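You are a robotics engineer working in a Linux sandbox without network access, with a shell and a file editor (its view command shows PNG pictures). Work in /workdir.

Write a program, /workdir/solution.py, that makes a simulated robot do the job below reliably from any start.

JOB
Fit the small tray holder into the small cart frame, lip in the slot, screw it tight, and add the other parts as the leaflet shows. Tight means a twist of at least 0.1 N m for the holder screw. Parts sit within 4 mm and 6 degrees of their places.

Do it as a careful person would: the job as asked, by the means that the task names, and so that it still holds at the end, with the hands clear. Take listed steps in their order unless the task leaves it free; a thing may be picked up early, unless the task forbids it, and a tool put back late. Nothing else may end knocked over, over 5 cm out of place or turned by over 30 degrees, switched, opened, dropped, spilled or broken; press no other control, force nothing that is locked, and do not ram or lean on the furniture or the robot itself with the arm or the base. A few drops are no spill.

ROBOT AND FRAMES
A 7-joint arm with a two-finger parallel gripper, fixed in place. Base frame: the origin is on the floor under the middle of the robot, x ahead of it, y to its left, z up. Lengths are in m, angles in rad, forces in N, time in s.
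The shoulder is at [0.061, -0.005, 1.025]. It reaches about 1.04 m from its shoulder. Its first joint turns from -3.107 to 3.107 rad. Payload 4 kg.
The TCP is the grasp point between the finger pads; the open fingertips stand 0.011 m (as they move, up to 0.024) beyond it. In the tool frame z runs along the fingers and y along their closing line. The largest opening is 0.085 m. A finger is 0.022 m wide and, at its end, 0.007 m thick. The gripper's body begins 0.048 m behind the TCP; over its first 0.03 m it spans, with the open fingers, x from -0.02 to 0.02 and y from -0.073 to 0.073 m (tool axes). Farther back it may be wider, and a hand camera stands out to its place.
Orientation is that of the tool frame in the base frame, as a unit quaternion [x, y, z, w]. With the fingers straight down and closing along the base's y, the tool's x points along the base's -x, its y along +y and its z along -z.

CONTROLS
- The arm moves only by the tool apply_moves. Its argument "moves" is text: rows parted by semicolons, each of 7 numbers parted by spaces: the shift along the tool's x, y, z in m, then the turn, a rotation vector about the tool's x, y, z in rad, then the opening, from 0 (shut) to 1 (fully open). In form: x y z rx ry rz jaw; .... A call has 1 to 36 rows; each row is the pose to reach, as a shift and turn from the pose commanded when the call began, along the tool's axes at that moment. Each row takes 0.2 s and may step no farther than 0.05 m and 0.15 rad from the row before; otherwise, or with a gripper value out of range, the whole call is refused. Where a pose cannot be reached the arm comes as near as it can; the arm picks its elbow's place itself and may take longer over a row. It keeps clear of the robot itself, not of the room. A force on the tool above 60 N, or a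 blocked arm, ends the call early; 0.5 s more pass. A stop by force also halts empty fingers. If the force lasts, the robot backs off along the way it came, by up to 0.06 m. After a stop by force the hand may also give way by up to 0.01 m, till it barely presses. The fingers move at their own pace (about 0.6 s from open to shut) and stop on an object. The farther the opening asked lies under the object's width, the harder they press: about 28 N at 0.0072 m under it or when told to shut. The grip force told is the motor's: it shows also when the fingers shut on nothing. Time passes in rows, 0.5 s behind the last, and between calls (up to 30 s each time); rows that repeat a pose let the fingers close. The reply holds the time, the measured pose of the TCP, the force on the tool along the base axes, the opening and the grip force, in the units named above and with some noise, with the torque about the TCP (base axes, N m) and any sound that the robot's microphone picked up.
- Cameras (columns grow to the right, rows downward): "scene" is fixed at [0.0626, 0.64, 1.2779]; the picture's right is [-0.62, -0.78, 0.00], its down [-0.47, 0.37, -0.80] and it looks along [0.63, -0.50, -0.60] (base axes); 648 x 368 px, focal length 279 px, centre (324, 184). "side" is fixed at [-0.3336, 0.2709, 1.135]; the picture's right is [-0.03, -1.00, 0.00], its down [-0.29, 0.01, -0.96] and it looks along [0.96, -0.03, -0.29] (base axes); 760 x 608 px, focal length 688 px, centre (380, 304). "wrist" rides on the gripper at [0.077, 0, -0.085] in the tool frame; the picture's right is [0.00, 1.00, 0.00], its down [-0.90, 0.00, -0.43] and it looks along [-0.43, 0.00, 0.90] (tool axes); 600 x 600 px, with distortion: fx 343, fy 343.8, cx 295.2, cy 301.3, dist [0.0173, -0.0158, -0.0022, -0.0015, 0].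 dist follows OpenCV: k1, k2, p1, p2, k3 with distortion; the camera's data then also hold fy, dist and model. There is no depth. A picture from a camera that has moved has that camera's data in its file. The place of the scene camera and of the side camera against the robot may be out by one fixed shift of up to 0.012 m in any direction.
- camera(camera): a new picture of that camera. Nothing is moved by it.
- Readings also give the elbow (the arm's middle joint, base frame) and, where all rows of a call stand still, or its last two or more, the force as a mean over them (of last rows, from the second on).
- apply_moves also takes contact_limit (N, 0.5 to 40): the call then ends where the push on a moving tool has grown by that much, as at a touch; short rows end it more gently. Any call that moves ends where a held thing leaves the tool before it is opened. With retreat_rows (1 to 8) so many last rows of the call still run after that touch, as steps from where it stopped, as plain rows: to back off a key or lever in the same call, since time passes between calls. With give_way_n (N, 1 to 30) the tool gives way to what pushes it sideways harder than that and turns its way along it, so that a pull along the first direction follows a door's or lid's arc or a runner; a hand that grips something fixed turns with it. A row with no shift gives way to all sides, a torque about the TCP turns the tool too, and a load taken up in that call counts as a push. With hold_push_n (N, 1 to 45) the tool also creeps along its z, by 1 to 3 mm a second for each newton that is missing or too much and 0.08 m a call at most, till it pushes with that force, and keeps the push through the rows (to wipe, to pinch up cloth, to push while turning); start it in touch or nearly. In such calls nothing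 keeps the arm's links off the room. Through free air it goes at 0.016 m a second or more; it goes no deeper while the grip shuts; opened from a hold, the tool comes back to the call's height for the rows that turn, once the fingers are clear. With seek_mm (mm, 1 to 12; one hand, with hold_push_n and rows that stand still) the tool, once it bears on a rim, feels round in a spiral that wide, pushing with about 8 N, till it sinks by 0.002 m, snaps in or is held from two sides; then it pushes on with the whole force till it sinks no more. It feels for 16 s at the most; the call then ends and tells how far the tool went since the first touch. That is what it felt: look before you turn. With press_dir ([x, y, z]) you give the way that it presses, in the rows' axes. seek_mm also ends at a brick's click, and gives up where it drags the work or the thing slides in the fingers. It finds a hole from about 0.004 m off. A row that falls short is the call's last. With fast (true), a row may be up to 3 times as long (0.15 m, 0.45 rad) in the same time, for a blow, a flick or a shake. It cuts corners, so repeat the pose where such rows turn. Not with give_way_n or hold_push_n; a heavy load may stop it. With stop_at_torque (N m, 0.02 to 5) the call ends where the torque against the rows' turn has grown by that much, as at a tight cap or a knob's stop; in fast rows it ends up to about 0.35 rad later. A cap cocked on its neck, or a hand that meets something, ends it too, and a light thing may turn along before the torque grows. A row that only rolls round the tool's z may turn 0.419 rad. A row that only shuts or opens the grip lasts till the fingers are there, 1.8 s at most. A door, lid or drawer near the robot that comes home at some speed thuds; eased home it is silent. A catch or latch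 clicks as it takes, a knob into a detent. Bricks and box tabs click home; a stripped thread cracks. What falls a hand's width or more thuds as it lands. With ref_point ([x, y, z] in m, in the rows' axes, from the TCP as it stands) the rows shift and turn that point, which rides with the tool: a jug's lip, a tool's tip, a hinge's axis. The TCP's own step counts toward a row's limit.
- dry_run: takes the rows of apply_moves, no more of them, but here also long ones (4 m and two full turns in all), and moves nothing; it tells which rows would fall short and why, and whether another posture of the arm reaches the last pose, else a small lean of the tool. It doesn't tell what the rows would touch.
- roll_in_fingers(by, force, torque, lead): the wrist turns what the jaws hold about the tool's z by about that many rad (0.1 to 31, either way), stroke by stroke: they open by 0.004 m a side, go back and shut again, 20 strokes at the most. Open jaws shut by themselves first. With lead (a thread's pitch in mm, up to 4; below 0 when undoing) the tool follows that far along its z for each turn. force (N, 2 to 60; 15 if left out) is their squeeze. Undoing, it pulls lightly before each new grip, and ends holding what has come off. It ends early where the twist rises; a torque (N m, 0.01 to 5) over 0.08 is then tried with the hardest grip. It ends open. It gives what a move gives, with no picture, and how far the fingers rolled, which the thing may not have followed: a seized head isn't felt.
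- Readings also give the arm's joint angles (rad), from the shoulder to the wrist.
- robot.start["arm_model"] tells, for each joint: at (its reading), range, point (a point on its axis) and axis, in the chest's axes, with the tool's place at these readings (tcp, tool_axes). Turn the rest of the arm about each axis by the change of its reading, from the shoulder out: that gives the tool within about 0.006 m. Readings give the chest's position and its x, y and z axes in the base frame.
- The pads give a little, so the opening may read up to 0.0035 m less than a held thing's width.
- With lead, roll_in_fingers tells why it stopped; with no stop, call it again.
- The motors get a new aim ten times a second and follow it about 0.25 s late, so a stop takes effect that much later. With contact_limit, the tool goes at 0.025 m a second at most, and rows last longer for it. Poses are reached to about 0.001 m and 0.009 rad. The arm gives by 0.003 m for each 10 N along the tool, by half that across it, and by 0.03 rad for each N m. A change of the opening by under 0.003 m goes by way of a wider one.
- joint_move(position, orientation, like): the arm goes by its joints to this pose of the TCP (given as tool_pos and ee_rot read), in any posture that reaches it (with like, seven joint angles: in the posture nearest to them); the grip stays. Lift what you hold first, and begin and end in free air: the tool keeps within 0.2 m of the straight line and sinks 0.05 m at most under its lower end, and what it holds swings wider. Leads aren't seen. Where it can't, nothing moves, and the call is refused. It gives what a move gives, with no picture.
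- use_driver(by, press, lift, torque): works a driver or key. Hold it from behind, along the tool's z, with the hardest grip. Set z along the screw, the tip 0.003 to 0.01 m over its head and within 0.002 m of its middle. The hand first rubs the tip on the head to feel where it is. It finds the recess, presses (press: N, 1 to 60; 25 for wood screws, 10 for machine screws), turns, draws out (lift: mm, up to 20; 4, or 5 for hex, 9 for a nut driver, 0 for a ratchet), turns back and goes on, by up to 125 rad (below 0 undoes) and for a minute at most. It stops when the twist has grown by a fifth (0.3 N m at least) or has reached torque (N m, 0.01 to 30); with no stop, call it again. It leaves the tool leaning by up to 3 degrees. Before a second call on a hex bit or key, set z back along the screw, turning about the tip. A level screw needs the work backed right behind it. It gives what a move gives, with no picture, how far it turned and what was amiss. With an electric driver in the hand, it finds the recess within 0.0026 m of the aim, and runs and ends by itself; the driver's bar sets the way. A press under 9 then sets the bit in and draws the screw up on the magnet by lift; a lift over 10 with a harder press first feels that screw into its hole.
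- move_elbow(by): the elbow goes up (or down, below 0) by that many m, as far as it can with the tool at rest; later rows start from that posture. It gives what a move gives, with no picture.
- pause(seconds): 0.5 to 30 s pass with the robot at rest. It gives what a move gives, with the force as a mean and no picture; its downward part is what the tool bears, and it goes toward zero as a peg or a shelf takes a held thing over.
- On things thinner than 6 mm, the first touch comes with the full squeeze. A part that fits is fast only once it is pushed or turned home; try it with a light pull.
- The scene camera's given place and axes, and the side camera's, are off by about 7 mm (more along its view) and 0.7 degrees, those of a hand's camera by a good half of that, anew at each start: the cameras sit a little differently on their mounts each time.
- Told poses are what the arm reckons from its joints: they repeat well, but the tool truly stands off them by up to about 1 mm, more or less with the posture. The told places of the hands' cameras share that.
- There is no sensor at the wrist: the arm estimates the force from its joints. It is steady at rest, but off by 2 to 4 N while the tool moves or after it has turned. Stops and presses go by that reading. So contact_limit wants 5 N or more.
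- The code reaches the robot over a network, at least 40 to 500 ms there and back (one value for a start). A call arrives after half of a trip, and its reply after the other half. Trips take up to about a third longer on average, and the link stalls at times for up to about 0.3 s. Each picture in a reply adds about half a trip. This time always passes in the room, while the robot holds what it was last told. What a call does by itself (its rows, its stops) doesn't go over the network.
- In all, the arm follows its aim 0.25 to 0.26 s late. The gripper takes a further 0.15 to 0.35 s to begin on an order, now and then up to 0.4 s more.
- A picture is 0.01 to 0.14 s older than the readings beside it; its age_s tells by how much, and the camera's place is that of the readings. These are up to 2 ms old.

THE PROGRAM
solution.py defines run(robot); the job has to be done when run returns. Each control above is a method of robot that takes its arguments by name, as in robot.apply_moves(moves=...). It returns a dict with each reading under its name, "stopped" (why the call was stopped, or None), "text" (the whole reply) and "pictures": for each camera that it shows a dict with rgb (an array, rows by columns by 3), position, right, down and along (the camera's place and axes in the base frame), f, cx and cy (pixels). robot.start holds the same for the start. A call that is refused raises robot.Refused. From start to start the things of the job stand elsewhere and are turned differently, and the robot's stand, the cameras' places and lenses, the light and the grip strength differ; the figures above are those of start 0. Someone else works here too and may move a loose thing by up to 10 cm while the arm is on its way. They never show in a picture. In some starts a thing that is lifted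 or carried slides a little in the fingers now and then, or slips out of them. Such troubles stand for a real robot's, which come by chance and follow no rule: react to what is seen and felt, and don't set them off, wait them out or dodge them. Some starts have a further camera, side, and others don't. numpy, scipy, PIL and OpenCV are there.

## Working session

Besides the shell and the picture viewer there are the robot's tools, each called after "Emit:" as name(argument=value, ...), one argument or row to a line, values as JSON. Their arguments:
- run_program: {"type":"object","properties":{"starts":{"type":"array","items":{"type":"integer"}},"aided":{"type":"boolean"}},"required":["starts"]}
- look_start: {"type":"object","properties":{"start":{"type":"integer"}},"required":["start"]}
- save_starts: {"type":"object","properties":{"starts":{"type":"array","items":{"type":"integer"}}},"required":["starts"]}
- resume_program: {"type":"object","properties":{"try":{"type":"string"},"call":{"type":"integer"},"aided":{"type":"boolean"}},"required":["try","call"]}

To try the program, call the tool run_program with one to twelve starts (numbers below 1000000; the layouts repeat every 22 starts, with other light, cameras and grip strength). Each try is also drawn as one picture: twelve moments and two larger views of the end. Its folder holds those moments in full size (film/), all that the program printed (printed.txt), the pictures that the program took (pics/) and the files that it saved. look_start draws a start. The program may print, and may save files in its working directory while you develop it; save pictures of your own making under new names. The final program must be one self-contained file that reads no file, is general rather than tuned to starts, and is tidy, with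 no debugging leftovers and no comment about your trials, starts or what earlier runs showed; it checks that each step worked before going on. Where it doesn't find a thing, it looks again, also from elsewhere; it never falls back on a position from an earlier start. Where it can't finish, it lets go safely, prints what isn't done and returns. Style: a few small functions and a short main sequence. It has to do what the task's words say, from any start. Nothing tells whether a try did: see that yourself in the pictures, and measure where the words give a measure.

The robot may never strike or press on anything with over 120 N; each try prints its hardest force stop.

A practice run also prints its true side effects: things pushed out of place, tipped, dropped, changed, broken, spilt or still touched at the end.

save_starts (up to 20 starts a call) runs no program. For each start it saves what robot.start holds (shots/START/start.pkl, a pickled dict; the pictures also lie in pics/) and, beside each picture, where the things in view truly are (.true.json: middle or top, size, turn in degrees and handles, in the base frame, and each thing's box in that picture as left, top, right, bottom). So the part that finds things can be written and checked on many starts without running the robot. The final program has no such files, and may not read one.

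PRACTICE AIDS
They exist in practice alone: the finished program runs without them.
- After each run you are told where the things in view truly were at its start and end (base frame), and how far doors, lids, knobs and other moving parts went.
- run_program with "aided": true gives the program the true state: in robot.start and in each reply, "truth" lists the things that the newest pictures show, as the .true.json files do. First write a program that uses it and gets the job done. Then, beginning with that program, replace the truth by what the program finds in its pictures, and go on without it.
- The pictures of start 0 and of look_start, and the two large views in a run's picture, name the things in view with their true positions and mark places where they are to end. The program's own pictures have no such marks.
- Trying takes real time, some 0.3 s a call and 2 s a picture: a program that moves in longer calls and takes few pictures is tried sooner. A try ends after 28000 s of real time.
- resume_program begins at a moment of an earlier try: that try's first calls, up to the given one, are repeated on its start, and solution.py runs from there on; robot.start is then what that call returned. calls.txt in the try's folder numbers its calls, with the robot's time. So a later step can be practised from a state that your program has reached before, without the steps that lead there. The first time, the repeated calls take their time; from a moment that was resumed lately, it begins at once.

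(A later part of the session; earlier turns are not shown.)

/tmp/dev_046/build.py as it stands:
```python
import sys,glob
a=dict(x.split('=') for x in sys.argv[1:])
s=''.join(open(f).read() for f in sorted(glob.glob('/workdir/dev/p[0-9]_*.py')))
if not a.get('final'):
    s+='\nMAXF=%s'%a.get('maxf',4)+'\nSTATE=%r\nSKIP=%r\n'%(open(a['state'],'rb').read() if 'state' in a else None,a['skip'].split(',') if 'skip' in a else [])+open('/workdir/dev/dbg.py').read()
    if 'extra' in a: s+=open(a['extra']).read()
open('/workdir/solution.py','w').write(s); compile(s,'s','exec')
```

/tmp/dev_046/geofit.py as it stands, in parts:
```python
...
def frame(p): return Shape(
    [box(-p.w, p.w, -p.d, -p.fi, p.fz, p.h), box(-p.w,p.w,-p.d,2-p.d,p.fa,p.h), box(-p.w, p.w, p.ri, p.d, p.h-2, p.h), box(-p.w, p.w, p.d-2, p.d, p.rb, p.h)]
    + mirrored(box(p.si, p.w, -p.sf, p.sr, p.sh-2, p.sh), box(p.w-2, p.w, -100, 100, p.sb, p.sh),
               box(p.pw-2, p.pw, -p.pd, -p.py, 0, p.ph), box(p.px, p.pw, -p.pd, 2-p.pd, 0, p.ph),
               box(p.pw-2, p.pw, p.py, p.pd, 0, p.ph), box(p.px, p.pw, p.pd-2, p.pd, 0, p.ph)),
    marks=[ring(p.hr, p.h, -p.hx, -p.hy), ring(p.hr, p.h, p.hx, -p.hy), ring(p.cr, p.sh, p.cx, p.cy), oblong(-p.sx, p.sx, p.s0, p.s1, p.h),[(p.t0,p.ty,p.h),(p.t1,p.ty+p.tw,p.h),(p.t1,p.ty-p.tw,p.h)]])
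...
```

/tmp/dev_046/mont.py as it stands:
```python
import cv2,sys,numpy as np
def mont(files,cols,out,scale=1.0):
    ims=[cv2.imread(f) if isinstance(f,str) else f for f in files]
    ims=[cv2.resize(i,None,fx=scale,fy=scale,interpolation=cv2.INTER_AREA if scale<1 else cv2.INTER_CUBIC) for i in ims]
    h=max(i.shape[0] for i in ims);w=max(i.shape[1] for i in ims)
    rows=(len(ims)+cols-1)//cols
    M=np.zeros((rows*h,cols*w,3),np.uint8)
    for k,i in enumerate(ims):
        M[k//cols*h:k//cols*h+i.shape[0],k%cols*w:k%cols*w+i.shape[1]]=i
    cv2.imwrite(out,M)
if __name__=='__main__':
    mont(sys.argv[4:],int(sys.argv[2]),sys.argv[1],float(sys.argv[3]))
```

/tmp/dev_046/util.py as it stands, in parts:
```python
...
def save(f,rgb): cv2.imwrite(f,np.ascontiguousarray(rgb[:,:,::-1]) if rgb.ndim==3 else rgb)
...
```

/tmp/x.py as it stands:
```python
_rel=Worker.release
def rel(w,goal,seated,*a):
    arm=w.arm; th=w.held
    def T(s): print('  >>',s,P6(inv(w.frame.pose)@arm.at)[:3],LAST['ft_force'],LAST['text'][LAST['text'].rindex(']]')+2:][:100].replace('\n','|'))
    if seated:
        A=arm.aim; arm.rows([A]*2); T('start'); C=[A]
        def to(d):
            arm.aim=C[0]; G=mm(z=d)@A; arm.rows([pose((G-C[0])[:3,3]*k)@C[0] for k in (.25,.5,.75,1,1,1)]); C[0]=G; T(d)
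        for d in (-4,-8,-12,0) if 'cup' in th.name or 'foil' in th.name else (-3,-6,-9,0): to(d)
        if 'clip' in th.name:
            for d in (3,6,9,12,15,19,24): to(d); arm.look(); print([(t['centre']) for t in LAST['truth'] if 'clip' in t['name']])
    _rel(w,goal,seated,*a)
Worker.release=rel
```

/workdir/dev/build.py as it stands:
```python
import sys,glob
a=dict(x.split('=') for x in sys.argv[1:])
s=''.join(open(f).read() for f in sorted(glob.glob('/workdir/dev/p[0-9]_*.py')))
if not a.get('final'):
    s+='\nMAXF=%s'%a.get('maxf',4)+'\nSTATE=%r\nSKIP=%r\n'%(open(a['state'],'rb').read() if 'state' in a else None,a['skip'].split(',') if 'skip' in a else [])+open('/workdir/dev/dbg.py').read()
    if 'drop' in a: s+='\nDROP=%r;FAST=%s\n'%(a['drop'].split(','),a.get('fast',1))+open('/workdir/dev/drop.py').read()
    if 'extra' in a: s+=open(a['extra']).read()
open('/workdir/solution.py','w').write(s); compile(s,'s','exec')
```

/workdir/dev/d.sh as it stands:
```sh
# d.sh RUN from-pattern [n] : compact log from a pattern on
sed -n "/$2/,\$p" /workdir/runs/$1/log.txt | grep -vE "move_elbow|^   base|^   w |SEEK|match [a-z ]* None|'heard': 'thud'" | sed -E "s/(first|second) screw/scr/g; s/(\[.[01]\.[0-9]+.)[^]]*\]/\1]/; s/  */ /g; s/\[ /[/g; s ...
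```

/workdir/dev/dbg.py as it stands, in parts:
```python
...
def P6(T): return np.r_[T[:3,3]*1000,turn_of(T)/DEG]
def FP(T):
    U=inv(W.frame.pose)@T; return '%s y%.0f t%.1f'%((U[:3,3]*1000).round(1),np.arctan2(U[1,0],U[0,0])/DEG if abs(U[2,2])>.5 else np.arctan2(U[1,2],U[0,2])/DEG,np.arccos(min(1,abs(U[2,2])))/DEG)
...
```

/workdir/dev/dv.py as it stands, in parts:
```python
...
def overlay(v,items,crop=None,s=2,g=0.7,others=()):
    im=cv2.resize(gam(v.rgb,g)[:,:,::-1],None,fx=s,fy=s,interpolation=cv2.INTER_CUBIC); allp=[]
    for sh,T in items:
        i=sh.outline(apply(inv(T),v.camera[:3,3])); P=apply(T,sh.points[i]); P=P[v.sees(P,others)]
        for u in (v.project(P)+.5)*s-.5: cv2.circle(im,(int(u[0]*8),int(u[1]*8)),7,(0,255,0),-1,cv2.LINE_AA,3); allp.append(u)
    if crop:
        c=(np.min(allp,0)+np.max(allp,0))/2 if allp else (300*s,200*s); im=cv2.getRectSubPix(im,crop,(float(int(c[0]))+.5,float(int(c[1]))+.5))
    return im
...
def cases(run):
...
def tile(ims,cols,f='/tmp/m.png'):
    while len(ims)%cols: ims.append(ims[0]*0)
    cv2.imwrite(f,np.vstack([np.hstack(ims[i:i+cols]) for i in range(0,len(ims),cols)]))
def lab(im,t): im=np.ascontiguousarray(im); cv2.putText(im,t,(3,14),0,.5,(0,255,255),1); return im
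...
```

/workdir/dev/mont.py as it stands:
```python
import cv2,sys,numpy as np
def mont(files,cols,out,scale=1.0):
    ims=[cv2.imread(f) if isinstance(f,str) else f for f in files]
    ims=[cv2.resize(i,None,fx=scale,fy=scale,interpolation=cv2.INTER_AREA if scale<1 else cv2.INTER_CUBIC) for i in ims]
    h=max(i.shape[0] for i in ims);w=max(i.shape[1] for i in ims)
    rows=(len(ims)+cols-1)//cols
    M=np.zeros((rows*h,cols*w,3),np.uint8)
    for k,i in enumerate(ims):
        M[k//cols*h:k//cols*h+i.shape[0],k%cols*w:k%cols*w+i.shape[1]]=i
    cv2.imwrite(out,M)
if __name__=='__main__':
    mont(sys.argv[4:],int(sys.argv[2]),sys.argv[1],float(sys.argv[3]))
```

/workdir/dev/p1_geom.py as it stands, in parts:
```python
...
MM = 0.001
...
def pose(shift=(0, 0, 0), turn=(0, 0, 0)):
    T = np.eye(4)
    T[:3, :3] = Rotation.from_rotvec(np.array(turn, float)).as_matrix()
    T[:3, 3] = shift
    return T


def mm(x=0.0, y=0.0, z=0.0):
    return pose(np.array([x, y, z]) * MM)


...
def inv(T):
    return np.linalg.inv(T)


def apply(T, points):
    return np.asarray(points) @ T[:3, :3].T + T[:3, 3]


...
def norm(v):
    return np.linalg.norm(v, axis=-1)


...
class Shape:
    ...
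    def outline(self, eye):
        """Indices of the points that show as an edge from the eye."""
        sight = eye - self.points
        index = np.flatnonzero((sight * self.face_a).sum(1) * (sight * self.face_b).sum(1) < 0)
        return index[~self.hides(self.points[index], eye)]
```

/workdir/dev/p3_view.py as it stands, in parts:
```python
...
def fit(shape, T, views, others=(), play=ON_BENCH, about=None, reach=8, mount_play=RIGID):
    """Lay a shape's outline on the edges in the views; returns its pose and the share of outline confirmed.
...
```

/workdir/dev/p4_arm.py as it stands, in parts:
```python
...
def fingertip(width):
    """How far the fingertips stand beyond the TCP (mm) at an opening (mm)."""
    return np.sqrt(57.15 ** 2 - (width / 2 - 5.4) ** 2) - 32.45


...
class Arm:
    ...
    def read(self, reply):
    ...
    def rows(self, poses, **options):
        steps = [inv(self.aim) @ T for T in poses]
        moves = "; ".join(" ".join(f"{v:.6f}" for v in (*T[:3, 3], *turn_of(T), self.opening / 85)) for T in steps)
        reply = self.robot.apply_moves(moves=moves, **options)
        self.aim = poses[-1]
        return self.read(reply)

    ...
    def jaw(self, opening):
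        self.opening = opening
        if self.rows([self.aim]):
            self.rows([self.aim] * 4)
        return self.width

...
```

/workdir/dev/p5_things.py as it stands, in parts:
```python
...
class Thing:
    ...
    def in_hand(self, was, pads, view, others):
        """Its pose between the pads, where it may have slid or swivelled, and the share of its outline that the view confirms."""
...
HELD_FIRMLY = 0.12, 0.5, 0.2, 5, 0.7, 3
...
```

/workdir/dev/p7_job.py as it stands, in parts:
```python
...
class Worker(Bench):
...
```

Emit:
run_program(
  starts=[16,38,60,82,104,126],
  aided=true,
)

```text
start 16: the program ran to its end; ended at 180 s after 79 calls; force stops 0; side effects: none; picture: runs/059_start16/film.png
truly, at the start (base frame, m): small tray holder middle [0.723, -0.038, 0.769], turned -135.0 degrees; grease cup middle [0.292, -0.415, 0.755], turned 17.0 degrees; foil insert middle [0.177, -0.538, 0.756], turned -135.0 degrees; small drip tray middle [0.47, -0.576, 0.763], turned -60.0 degrees; drain strainer middle [0.53, -0.117, 0.754], turned -43.0 degrees; holder screw middle [0.669, -0.281, 0.751], turned 158.0 degrees; hose clip middle [0.704, -0.209, 0.757], turned -113.0 degrees
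truly, at the end (base frame, m): small tray holder middle [0.723, -0.038, 0.769], turned -135.0 degrees; grease cup middle [0.292, -0.415, 0.755], turned 17.0 degrees; foil insert middle [0.177, -0.538, 0.756], turned -135.0 degrees; small drip tray middle [0.47, -0.576, 0.763], turned -60.0 degrees; drain strainer middle [0.53, -0.117, 0.754], turned -43.0 degrees; holder screw middle [0.899, -0.134, 0.755], turned 143.0 degrees; hose clip middle [0.704, -0.209, 0.757], turned -113.0 degrees
END calls 79 ['@71 the fingers missed the first screw', '@72 the held thing fell']

start 38: the program ran to its end; ended at 164 s after 73 calls; force stops 0; side effects: none; picture: runs/059_start38/film.png
truly, at the start (base frame, m): small tray holder middle [0.723, -0.038, 0.769], turned -135.0 degrees; grease cup middle [0.292, -0.415, 0.755], turned 17.0 degrees; foil insert middle [0.177, -0.538, 0.756], turned -135.0 degrees; small drip tray middle [0.47, -0.576, 0.763], turned -60.0 degrees; drain strainer middle [0.53, -0.117, 0.754], turned -43.0 degrees; holder screw middle [0.669, -0.281, 0.751], turned 158.0 degrees; hose clip middle [0.704, -0.209, 0.757], turned -113.0 degrees
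truly, at the end (base frame, m): small tray holder middle [0.723, -0.038, 0.769], turned -135.0 degrees; grease cup middle [0.292, -0.415, 0.755], turned 17.0 degrees; foil insert middle [0.177, -0.538, 0.756], turned -135.0 degrees; small drip tray middle [0.47, -0.576, 0.763], turned -60.0 degrees; drain strainer middle [0.53, -0.117, 0.754], turned -43.0 degrees; holder screw middle [0.686, -0.369, 0.818], turned 23.0 degrees; holder screw middle [0.898, -0.134, 0.755], turned 129.0 degrees; hose clip middle [0.704, -0.209, 0.757], turned -113.0 degrees
END calls 73 ['@66 the fingers missed the first screw', '@68 the held thing fell']

start 60: the program ran to its end; ended at 173 s after 74 calls; force stops 0; side effects: none; picture: runs/059_start60/film.png
truly, at the start (base frame, m): small tray holder middle [0.723, -0.038, 0.769], turned -135.0 degrees; grease cup middle [0.292, -0.415, 0.755], turned 17.0 degrees; foil insert middle [0.177, -0.538, 0.756], turned -135.0 degrees; small drip tray middle [0.47, -0.576, 0.763], turned -60.0 degrees; drain strainer middle [0.53, -0.117, 0.754], turned -43.0 degrees; holder screw middle [0.669, -0.281, 0.751], turned 158.0 degrees; hose clip middle [0.704, -0.209, 0.757], turned -113.0 degrees
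truly, at the end (base frame, m): small tray holder middle [0.723, -0.038, 0.769], turned -135.0 degrees; grease cup middle [0.292, -0.415, 0.755], turned 17.0 degrees; foil insert middle [0.177, -0.538, 0.756], turned -135.0 degrees; small drip tray middle [0.47, -0.576, 0.763], turned -60.0 degrees; drain strainer middle [0.53, -0.117, 0.754], turned -43.0 degrees; holder screw middle [0.867, -0.165, 0.755], turned 128.0 degrees; hose clip middle [0.704, -0.209, 0.757], turned -113.0 degrees
END calls 74 ['@66 the fingers missed the second screw', '@68 the held thing fell']

start 82: the program ran to its end; ended at 167 s after 74 calls; force stops 0; side effects: none; picture: runs/059_start82/film.png
truly, at the start (base frame, m): small tray holder middle [0.723, -0.038, 0.769], turned -135.0 degrees; grease cup middle [0.292, -0.415, 0.755], turned 17.0 degrees; foil insert middle [0.177, -0.538, 0.756], turned -135.0 degrees; small drip tray middle [0.47, -0.576, 0.763], turned -60.0 degrees; drain strainer middle [0.53, -0.117, 0.754], turned -43.0 degrees; holder screw middle [0.669, -0.281, 0.751], turned 158.0 degrees; hose clip middle [0.704, -0.209, 0.757], turned -113.0 degrees
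truly, at the end (base frame, m): small tray holder middle [0.723, -0.038, 0.769], turned -135.0 degrees; grease cup middle [0.292, -0.415, 0.755], turned 17.0 degrees; foil insert middle [0.177, -0.538, 0.756], turned -135.0 degrees; small drip tray middle [0.47, -0.576, 0.763], turned -60.0 degrees; drain strainer middle [0.53, -0.117, 0.754], turned -43.0 degrees; hose clip middle [0.704, -0.209, 0.757], turned -113.0 degrees
END calls 74 ['@67 the fingers missed the first screw', '@68 the held thing fell']

start 104: the program ran to its end; ended at 182 s after 75 calls; force stops 0; side effects: none; picture: runs/059_start104/film.png
truly, at the start (base frame, m): small tray holder middle [0.723, -0.038, 0.769], turned -135.0 degrees; grease cup middle [0.292, -0.415, 0.755], turned 17.0 degrees; foil insert middle [0.177, -0.538, 0.756], turned -135.0 degrees; small drip tray middle [0.47, -0.576, 0.763], turned -60.0 degrees; drain strainer middle [0.53, -0.117, 0.754], turned -43.0 degrees; holder screw middle [0.669, -0.281, 0.751], turned 158.0 degrees; hose clip middle [0.704, -0.209, 0.757], turned -113.0 degrees
truly, at the end (base frame, m): small tray holder middle [0.723, -0.038, 0.769], turned -135.0 degrees; grease cup middle [0.292, -0.415, 0.755], turned 17.0 degrees; foil insert middle [0.177, -0.538, 0.756], turned -135.0 degrees; small drip tray middle [0.47, -0.576, 0.763], turned -60.0 degrees; drain strainer middle [0.53, -0.117, 0.754], turned -43.0 degrees; holder screw middle [0.897, -0.132, 0.755], turned 130.0 degrees; hose clip middle [0.704, -0.209, 0.757], turned -113.0 degrees
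END calls 75 ['@65 the fingers missed the first screw', '@66 the held thing fell']

start 126: the program ran to its end; ended at 193 s after 77 calls; force stops 0; side effects: none; picture: runs/059_start126/film.png
truly, at the start (base frame, m): small tray holder middle [0.723, -0.038, 0.769], turned -135.0 degrees; grease cup middle [0.292, -0.415, 0.755], turned 17.0 degrees; foil insert middle [0.177, -0.538, 0.756], turned -135.0 degrees; small drip tray middle [0.47, -0.576, 0.763], turned -60.0 degrees; drain strainer middle [0.53, -0.117, 0.754], turned -43.0 degrees; holder screw middle [0.669, -0.281, 0.751], turned 158.0 degrees; hose clip middle [0.704, -0.209, 0.757], turned -113.0 degrees
truly, at the end (base frame, m): small tray holder middle [0.723, -0.038, 0.769], turned -135.0 degrees; grease cup middle [0.292, -0.415, 0.755], turned 17.0 degrees; foil insert middle [0.177, -0.538, 0.756], turned -135.0 degrees; small drip tray middle [0.47, -0.576, 0.763], turned -60.0 degrees; drain strainer middle [0.53, -0.117, 0.754], turned -43.0 degrees; holder screw middle [0.859, -0.162, 0.758], turned -128.0 degrees; hose clip middle [0.704, -0.209, 0.757], turned -113.0 degrees
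END calls 77 ['@72 the fingers missed the second screw', '@73 the held thing fell']
```

```bash
cd /workdir; for s in 16 38 60 82 104 126; do echo "-- $s"; sh dev/d.sh 059_start$s '== clear' 40 150 | tail -n +8 | grep -v END; done; python -c "
from PIL import Image; Image.open('/workdir/runs/059_start38/film.png').resize((1400,1100)).save('/tmp/m.png')"
```

```text
-- 16
 @55 apply_moves [-335 87 49] [-0.5,] 0.0103 {stopped: force
 @56 apply_moves [-335 88 49] [-0.6,] 0.0103 {stopped: force
 @57 apply_moves [-330 89 42] [2.3, 2.0, 1] 0.0103 {stopped: it sank and bears again, or is held from t, the tool went since the first touch: [-0.0028
 release at [-342 103 10] y-30 t1.7
 @61 confirm scr 0.93 [-345 102 4] y-30 t0 TRUE d[-2 -0 0] t13
 @62 pick scr [-49 122 -0] y-2 t0 [165 -14 -0] w 12.26528056783377
 @68 confirm scr 0.93 [-49 122 -0] y-2 t0 TRUE d[-298 -20 4] t13
 @71 FAULT the fingers missed the scr 
 @72 apply_moves [-41 134 47] [0.9, 0.2, 1] 0 {stopped: the held thing left the tool; the commande}
 @72 FAULT the held thing fell 
Stopped: the held thing fell. Not done: clear the frame.
-- 38
 @57 confirm scr 0.80 [-346 100 4] y-30 t0 TRUE d[0 0 0] t0
 @58 pick scr [-48 122 -0] y0 t0 [165 -14 0] w 12.252055474647582
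 @63 confirm scr 0.80 [-48 122 -0] y0 t0 TRUE d[-297 -21 4] t0
 @66 FAULT the fingers missed the scr 
 @68 apply_moves [-26 134 108] [-1.1,] 0 {stopped: the held thing left the tool; the commande}
 @68 FAULT the held thing fell 
Stopped: the held thing fell. Not done: clear the frame.
-- 60
 @57 confirm scr 0.91 [-301 100 4] y-30 t0 TRUE d[-1 0 0] t0
 @58 pick scr [-49 122 0] y3 t0 [165 -14 -0] w 12.268555393234736
 @63 confirm scr 0.91 [-49 122 0] y3 t0 TRUE d[-254 -22 4] t0
 @66 FAULT the fingers missed the scr 
 @68 apply_moves [-31 134 85] [0.4, 0.3, 0] 0 {stopped: the held thing left the tool; the commande}
 @68 FAULT the held thing fell 
Stopped: the held thing fell. Not done: clear the frame.
-- 82
 release at [-347 99 5] y-0 t0.4
 @58 confirm scr 0.84 [-345 100 4] y0 t0 TRUE d[-1] t0
 @59 pick scr [-49 122 0] y-1 t0 [164 -14 -0] w 12.25593063431646
 @64 confirm scr 0.84 [-49 122 0] y-1 t0 
 @67 FAULT the fingers missed the scr 
 @68 apply_moves [-41 134 52] [-0.6,] 0 {stopped: the held thing left the tool; the commande}
 @68 FAULT the held thing fell 
Stopped: the held thing fell. Not done: clear the frame.
-- 104
 @56 confirm scr 0.85 [-346 99 4] y-30 t0 TRUE d[-0 -0 -0] t0
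 @57 pick scr [-48 122 0] y-1 t0 [164 -14 0] w 12.25497647147339
 @62 confirm scr 0.85 [-48 122 0] y-1 t0 TRUE d[-297 -23 4] t0
 @65 FAULT the fingers missed the scr 
 @66 apply_moves [-39 135 47] [0.0, -0.5, -1] 0 {stopped: the held thing left the tool; the commande}
 @66 FAULT the held thing fell 
Stopped: the held thing fell. Not done: clear the frame.
-- 126
 @55 apply_moves [-299 92 54] [0.4, 0.3, 0] 0.0104 {stopped: force
 @57 apply_moves [-302 88 46] [0.8, 0.3, -1] 0.0104 {stopped: it sank and bears again, or is held from t, the tool went since the first touch: [-0.002
 release at [-306 98 9] y-30 t1.0
 @62 confirm scr 0.76 [-304 101 4] y-30 t0 TRUE d[5 -9 3] t83
 @63 pick scr [-49 122 0] y1 t0 [164 -14 0] w 12.25350005975001
 @69 confirm scr 0.76 [-49 122 0] y1 t0 TRUE d[-249 -30 7] t83
 @72 FAULT the fingers missed the scr 
 @73 apply_moves [-40 135 52] [0.2, -0.5, 0] 0 {stopped: the held thing left the tool; the commande}
 @73 FAULT the held thing fell 
Stopped: the held thing fell. Not done: clear the frame.
```

```bash
cd /workdir && for s in 16 38 60 82 104 126; do grep -A1 -B2 "FAULT the fingers missed" runs/059_start$s/log.txt | cut -c1-150 | grep -v FAULT; done; sed -n '/== clear/,/@62/p' runs/059_start16/log.txt | cut -c1-330 | sed -E "s/(\[.[01]\.[0-9]+.)[^]]*\]/\1]/";  sed -n '/== clear/,/@62/p' runs/059_start126/log.txt | cut -c1-330 | sed -E "s/(\[.[01]\.[0-9]+.)[^]]*\]/\1]/"; ls runs/059_start38 runs/059_start38/film
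```

```text
  @62 pick first screw [-49.1 122.3  -0. ] y-2 t0.0 roll/lean [165. -14.  -0.] w 12.26528056783377
   @68 confirm first screw 0.93 moved [-295.2  -31.5    4.     0.     0.   -28. ] [-49.1 122.3  -0. ] y-2 t0.0 TRUE d[-298.4  -20.8    4. ] t13
   w 0.0 f 26.4
  @58 pick first screw [-48.7 122.8  -0. ] y0 t0.0 roll/lean [165. -14.   0.] w 12.252055474647582
   @63 confirm first screw 0.80 moved [-297.9  -21.1    4.     0.     0.   -30.3] [-48.7 122.8  -0. ] y0 t0.0 TRUE d[-297.6  -21.7    4. ] t0
   w 0.0 f 23.1
  @58 pick second screw [-49.2 122.7   0. ] y3 t0.0 roll/lean [165. -14.  -0.] w 12.268555393234736
   @63 confirm second screw 0.91 moved [-253.   -11.3    4.     0.     0.   -32.4] [-49.2 122.7   0. ] y3 t0.0 TRUE d[-254.1  -22.     4. ] t0
   w 0.0 f 22.8
  @59 pick first screw [-49.3 122.6   0. ] y-1 t0.0 roll/lean [164. -14.  -0.] w 12.25593063431646
   @64 confirm first screw 0.84 moved [-296.2  -27.5    4.     0.     0.     1.4] [-49.3 122.6   0. ] y-1 t0.0 
   w 0.0 f 10.6
  @57 pick first screw [-48.7 122.5   0. ] y-1 t0.0 roll/lean [164. -14.   0.] w 12.25497647147339
   @62 confirm first screw 0.85 moved [-297.   -27.8    4.     0.     0.   -28.8] [-48.7 122.5   0. ] y-1 t0.0 TRUE d[-297.5  -23.5    4. ] t0
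   w 0.0 f 24.5
  @63 pick second screw [-49.  122.6   0. ] y1 t0.0 roll/lean [164. -14.   0.] w 12.25350005975001
   @69 confirm second screw 0.76 moved [-255.3  -18.6    4.     0.     0.   -30.8] [-49.  122.6   0. ] y1 t0.0 TRUE d[-249.6  -30.1    7. ] t83
   w 0.0 f 27.0
== clear the frame @39 t=67 cpu=20
  @39 pick second screw [-81.   42.4  -0. ] y-0 t0.0 roll/lean [40. -0. 40.] w 10.6
   @42 confirm second screw 0.93 moved [ 0.5 ] [-80.5  42.1  -0. ] y-0 t0.0 TRUE d[-0.4  0.7  0. ] t0
   w 10.3 f 36.7
   @49 hold second screw w10.3 ['1.00'] [ 1.5  3.1  0.1  5.9 -3.1 -3.3] TRUE d[-2.  -1.5  0.2] t0
   @51 hold second screw w10.3 ['0.96'] [-0.1  0.6  0.   2.3 -0.8  1.4] TRUE d[-2.6 -1.   0.6] t7
  @51 over [-347.    99.9    4. ] y-30 t0.0 roll/lean [-8. 10. 39.]
   @53 hold second screw w10.3 ['0.98'] [ 0.2 -0.2  0.   0.  -0.5 -0.7] TRUE d[-2.8 -0.5  1.3] t9
   base 0.91 [ 1.7 ]
    @55 apply_moves [-335.3   87.7   49.7] [-0.5,] 0.0103 {'stopped': 'stopped in row 12: the force on the tool changed by as much '}
    @56 apply_moves [-335.5   88.6   49.3] [-0.6,] 0.0103 {'stopped': 'stopped in row 6: the force on the tool changed by as much a'}
    @57 apply_moves [-330.9   89.9   42.5] [2.3, 2.0, 1.3] 0.0103 {'stopped': 'stopped in row 3: it sank and bears again, or is held from t', 'the tool went since the first touch': [-0.0028,]}
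   release at [-342.1  103.3   10.9] y-30 t1.7
   @61 confirm second screw 0.93 moved [-1.4 ] [-345.3  102.3    4. ] y-30 t0.0 TRUE d[-2.2 -0.9  0. ] t13
  @62 pick first screw [-49.1 122.3  -0. ] y-2 t0.0 roll/lean [165. -14.  -0.] w 12.26528056783377
== clear the frame @39 t=75 cpu=21
  @39 pick first screw [-81.   42.6  -0. ] y-0 t0.0 roll/lean [40. -0. 40.] w 10.6
   @42 confirm first screw 0.88 moved [ 0.8 ] [-80.2  42.2  -0. ] y-1 t0.0 TRUE d[ 0. -0.  0.] t0
   w 10.4 f 37.0
   @49 hold first screw w10.4 ['0.76'] [-5.9  4.2  2.7 11.9 17.2 -0.8] TRUE d[ 0.8 -2.2 -2. ] t0
   @51 hold first screw w10.4 ['0.97'] [-0.2 -0.5 -0.1 -0.7  0.   0.3] TRUE d[ 1.9 -2.3 -0.8] t19
  @51 over [-303.4   99.6    4. ] y-30 t0.0 roll/lean [-4.  1. 19.]
   @53 hold first screw w10.4 ['0.91'] [-0.5 -0.6 -0.1 -2.9  1.4 -0.2] TRUE d[ 1.8 -2.3 -0.2] t21
   base 1.00 [0.6 0.3]
    @55 apply_moves [-299.6   92.2   54.5] [0.4, 0.3, 0.7] 0.0104 {'stopped': 'stopped in row 12: the force on the tool changed by as much '}
    @57 apply_moves [-302.7   88.7   46.1] [0.8, 0.3, -1.4] 0.0104 {'stopped': 'stopped in row 3: it sank and bears again, or is held from t', 'the tool went since the first touch': [-0.002,]}
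   release at [-306.6   98.6    9.3] y-30 t1.0
   @62 confirm first screw 0.76 moved [-2.1  1.  -0.   0.   0.  -0.2] [-304.1  101.5    4. ] y-30 t0.0 TRUE d[ 5.5 -9.   3. ] t83
runs/059_start38:
calls.txt
cases.pkl
film
film.png
log.txt
pics
printed.txt
solution.py
state_000.pkl
state_039.pkl

runs/059_start38/film:
00_0s.png
01_13s.png
02_26s.png
03_34s.png
04_48s.png
05_61s.png
06_92s.png
07_106s.png
08_120s.png
09_131s.png
10_148s.png
11_164s.png
```

View /tmp/m.png

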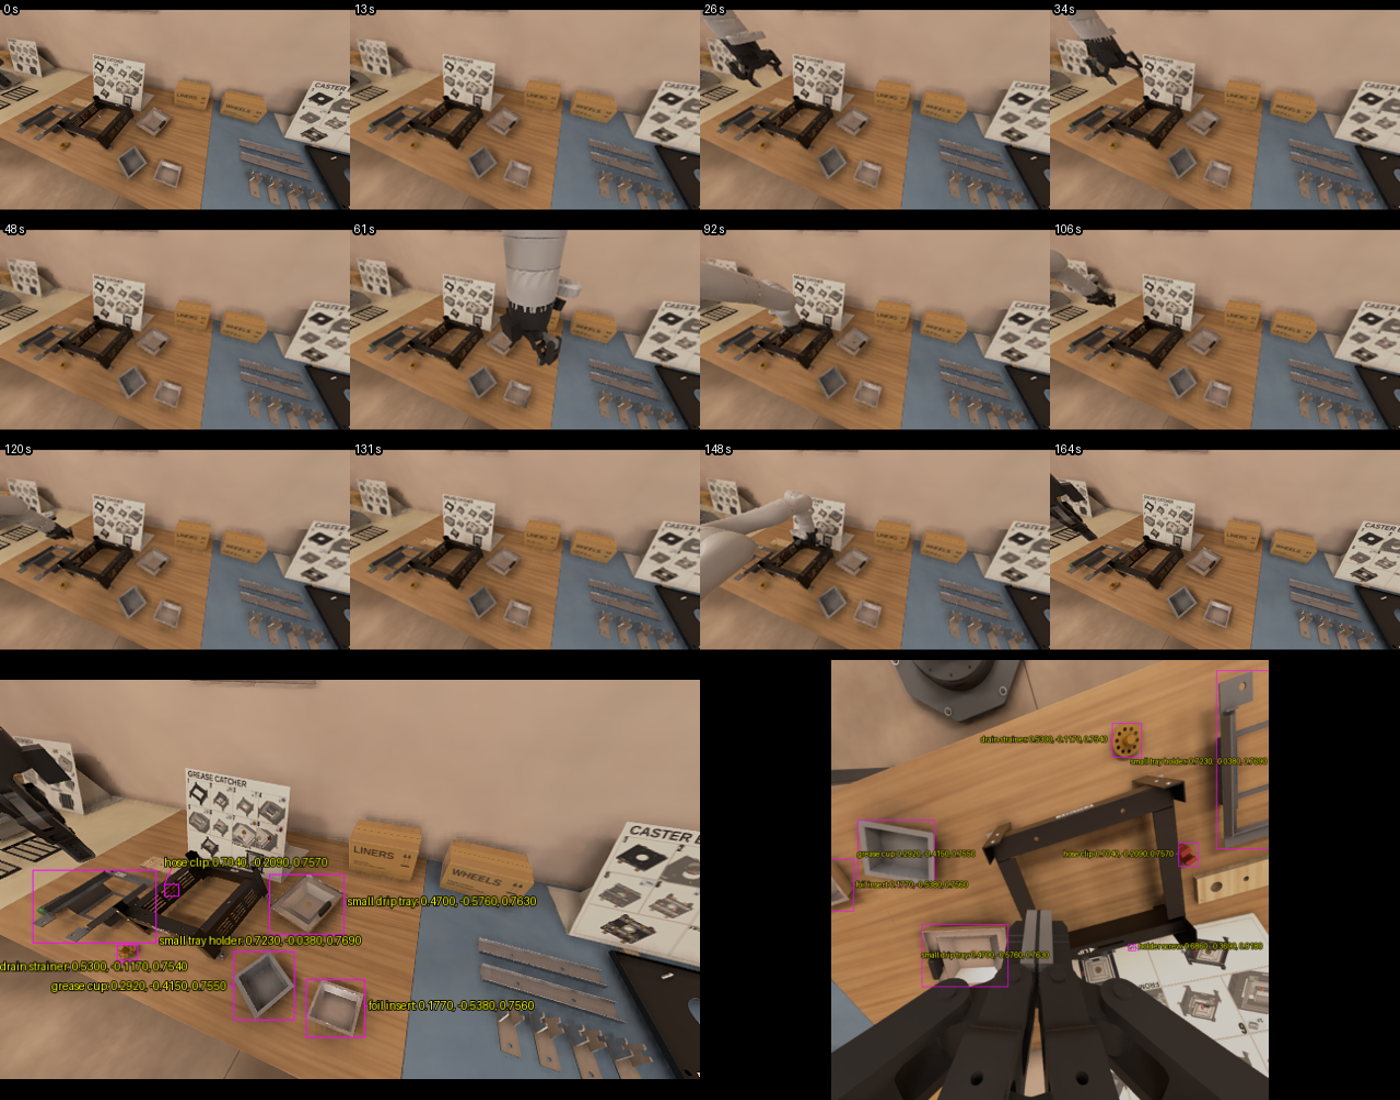

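```bash
cd /workdir && sed -n '60,68p' runs/059_start38/calls.txt; cat dev/from_case.py
```

```text
60 135.4 s apply_moves
61 138.4 s apply_moves
62 142.6 s apply_moves
63 142.7 s camera
64 143.8 s apply_moves
65 147.7 s apply_moves
66 149.1 s apply_moves
67 151.9 s apply_moves
68 154.2 s apply_moves
# usage: from_case.py RUN N < body  -> builds solution.py that restores the case at call N and runs body(w)
import sys,pickle,subprocess
run,n=sys.argv[1],int(sys.argv[2])
c=[c for c in pickle.load(open('/workdir/runs/%s/cases.pkl'%run,'rb')) if c['n']<=n and c['name']!='frame'][-1]
open('/tmp/x.py','w').write('''
CASE=pickle.loads(%r)
%s
def steps(w):
    global W; W=w; c=CASE; w.arm.mount[:]=c['mount']; w.robot.n=LAST['n']=%d; w.arm.opening=min(85,w.arm.width)
    for t,T in zip(w.things,c['poses']): t.pose=T
    th=next(t for t in w.things if t.name==c['name'])
    if c['kind']=='hold': w.held=th; w.grip=Grip(c['tool'],c['width'],c['width']+18,0,0); w.arm.opening=0
    return [('x',lambda:body(w))]
'''%(pickle.dumps(c),sys.stdin.read(),n))
subprocess.run('python /workdir/dev/build.py extra=/tmp/x.py',shell=True)
```

```bash
cd /workdir && python dev/from_case.py 059_start38 65 <<'E'
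def body(w):
    a=w.arm; F=w.frame.pose
    def st(t): print(t,FP(a.at),P6(inv(F)@a.at)[3:],'w %.1f'%a.width,LAST.get('ft_force'),np.round(a.joints,2).tolist(),file=sys.stderr); print(t,FP(a.at),'w %.1f'%a.width,LAST.get('ft_force'),np.round(a.joints,2).tolist())
    a.rows([a.aim]*2); st('start'); T=a.aim
    for k in range(1,8):
        a.rows([pose(-F[:3,1]*k*MM)@T]*4); st(k)
        if norm(np.array(LAST['ft_force']))>6: break
    a.jaw(0); st('shut')
    a.rows([mm(z=k)@a.aim for k in (1,2,4,6,6)]); st('up')
    Worker.withdraw=lambda s:0
E
```

```text
(no output)
```

Emit:
resume_program(
  try="059_start38",
  call=65,
  aided=true,
)

```text
start 38: the program ran to its end; ended at 154 s after 5 calls; force stops 0; side effects: gc screw1 is still touched; picture: runs/060_start38/film.png
truly, at the start (base frame, m): small tray holder middle [0.723, -0.038, 0.769], turned -135.0 degrees; grease cup middle [0.292, -0.415, 0.755], turned 17.0 degrees; foil insert middle [0.177, -0.538, 0.756], turned -135.0 degrees; small drip tray middle [0.47, -0.576, 0.763], turned -60.0 degrees; drain strainer middle [0.53, -0.117, 0.754], turned -43.0 degrees; holder screw middle [0.669, -0.281, 0.751], turned 158.0 degrees; hose clip middle [0.704, -0.209, 0.757], turned -113.0 degrees
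truly, at the end (base frame, m): small tray holder middle [0.723, -0.038, 0.769], turned -135.0 degrees; grease cup middle [0.292, -0.415, 0.755], turned 17.0 degrees; foil insert middle [0.177, -0.538, 0.756], turned -135.0 degrees; small drip tray middle [0.47, -0.576, 0.763], turned -60.0 degrees; drain strainer middle [0.53, -0.117, 0.754], turned -43.0 degrees; holder screw middle [0.898, -0.134, 0.755], turned 129.0 degrees; hose clip middle [0.704, -0.209, 0.757], turned -113.0 degrees; grease catcher leaflet middle [0.818, -0.455, 0.873], turned -138.0 degrees; cross screwdriver middle [0.844, 0.051, 0.755], turned -40.0 degrees
start [-45.4 135.1  31. ] y-90 t14.0 [ 119.9 -119.9  -14.7] w 21.5 [1.3, -2.9, -0.6] [-0.63, 1.45, -0.22, 0.15, -0.02, 1.5, 2.97]
1 [-45.1 134.3  31.2] y-90 t14.0 [ 119.9 -119.9  -14.7] w 21.5 [0.6, -2.2, 0.9] [-0.64, 1.44, -0.22, 0.18, -0.02, 1.48, 2.97]
2 [-45.5 132.9  30.7] y-89 t14.0 [ 120.1 -119.1  -14. ] w 21.1 [21.5, -13.0, -4.6] [-0.63, 1.46, -0.22, 0.12, -0.02, 1.53, 2.97]
shut [-43.3 132.6  30.1] y-89 t14.0 [ 120.1 -118.9  -13.6] w 10.7 [29.3, -24.7, 6.1] [-0.62, 1.5, -0.22, 0.04, -0.03, 1.58, 2.98]
up [-43.6 132.4  30.2] y-89 t14.2 [ 120.  -118.6  -13.7] w 10.7 [29.9, -23.0, -9.7] [-0.63, 1.5, -0.22, 0.04, -0.03, 1.59, 2.98]
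END calls 70 []
```

```bash
cd /workdir && cat runs/060*/log.txt | cut -c1-200
```

```text
start [-45.4 135.1  31. ] y-90 t14.0 w 21.5 [1.3, -2.9, -0.6] [-0.63, 1.45, -0.22, 0.15, -0.02, 1.5, 2.97]
1 [-45.1 134.3  31.2] y-90 t14.0 w 21.5 [0.6, -2.2, 0.9] [-0.64, 1.44, -0.22, 0.18, -0.02, 1.48, 2.97]
2 [-45.5 132.9  30.7] y-89 t14.0 w 21.1 [21.5, -13.0, -4.6] [-0.63, 1.46, -0.22, 0.12, -0.02, 1.53, 2.97]
shut [-43.3 132.6  30.1] y-89 t14.0 w 10.7 [29.3, -24.7, 6.1] [-0.62, 1.5, -0.22, 0.04, -0.03, 1.58, 2.98]
up [-43.6 132.4  30.2] y-89 t14.2 w 10.7 [29.9, -23.0, -9.7] [-0.63, 1.5, -0.22, 0.04, -0.03, 1.59, 2.98]
END calls 70 cpu 1 []
```

```bash
cd /workdir; cat > /tmp/t.py <<'E'
exec(open('/workdir/dev/dv.py').read())
ims=[]
for s in (16,38,60,82,104,126):
  for c in cases('059_start%d'%s):
    if c.kind=='hold':
        v=c.view(); pads=c.at@mm(z=fingertip(c.width)-5)
        T0,s0=fit(c.shape,c.T,[v],c.others,HELD_FIRMLY,pads); T,sh=c.thing.in_hand(c.T,pads,v,c.others)
        L=min([t for t in c.truth if 'r screw' in t['name']],key=lambda t:norm(t['centre']-c.T[:3,3]))
        print(s,c.n,'%.2f %.2f'%(s0,sh),[len(v.outline(c.shape,U,c.others)) for U in (c.T,T0,T)],P6(inv(pads)@T0@inv(c.T)@pads).round(1),P6(inv(pads)@T@inv(c.T)@pads).round(1),'true',((L['centre']-apply(c.T,c.shape.middle))*1000@c.at[:3,:3]).round(1))
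        ims+= [lab(overlay(v,[(c.shape,U)],(300,400),4),'%d %s'%(s,n)) for n,U in (('was',c.T),('fit',T))]; break
tile(ims,6)
E
python /tmp/t.py
```

```text
16 49 1.00 1.00 [54, 42, 42] [ 0.1  0.7  0.1 -7.2  0.3 -1.8] [ 0.1  0.7  0.1 -7.2  0.3 -1.8] true [ 1.1 -0.1  0.5]
38 50 0.91 0.91 [54, 54, 54] [-0.1 -0.5 -0.2  2.4  0.  -1.4] [-0.1 -0.5 -0.2  2.4  0.  -1.4] true [-0.   0.2  0.6]
60 50 0.94 0.94 [54, 54, 54] [ 0.1  0.2  0.2  0.9  0.1 -0.1] [ 0.1  0.2  0.2  0.9  0.1 -0.1] true [0.9 0.6 1.2]
82 50 0.83 0.83 [54, 54, 54] [ 0.2 -0.4  0.4  1.4  0.1  0.8] [ 0.2 -0.4  0.4  1.4  0.1  0.8] true [ 0.1 -1.1  1.2]
104 49 0.89 0.89 [54, 54, 54] [-0.1 -0.1 -0.2 -0.3  0.2 -0.3] [-0.1 -0.1 -0.2 -0.3  0.2 -0.3] true [-0.  -0.4  0.2]
126 49 0.76 0.91 [54, 50, 63] [ 0.2 -0.   0.5 -3.1  0.4 -1.3] [-0.2 -0.  -0.3 -1.8 20.9 -0.5] true [ 0.7 -0.1  0.7]
```

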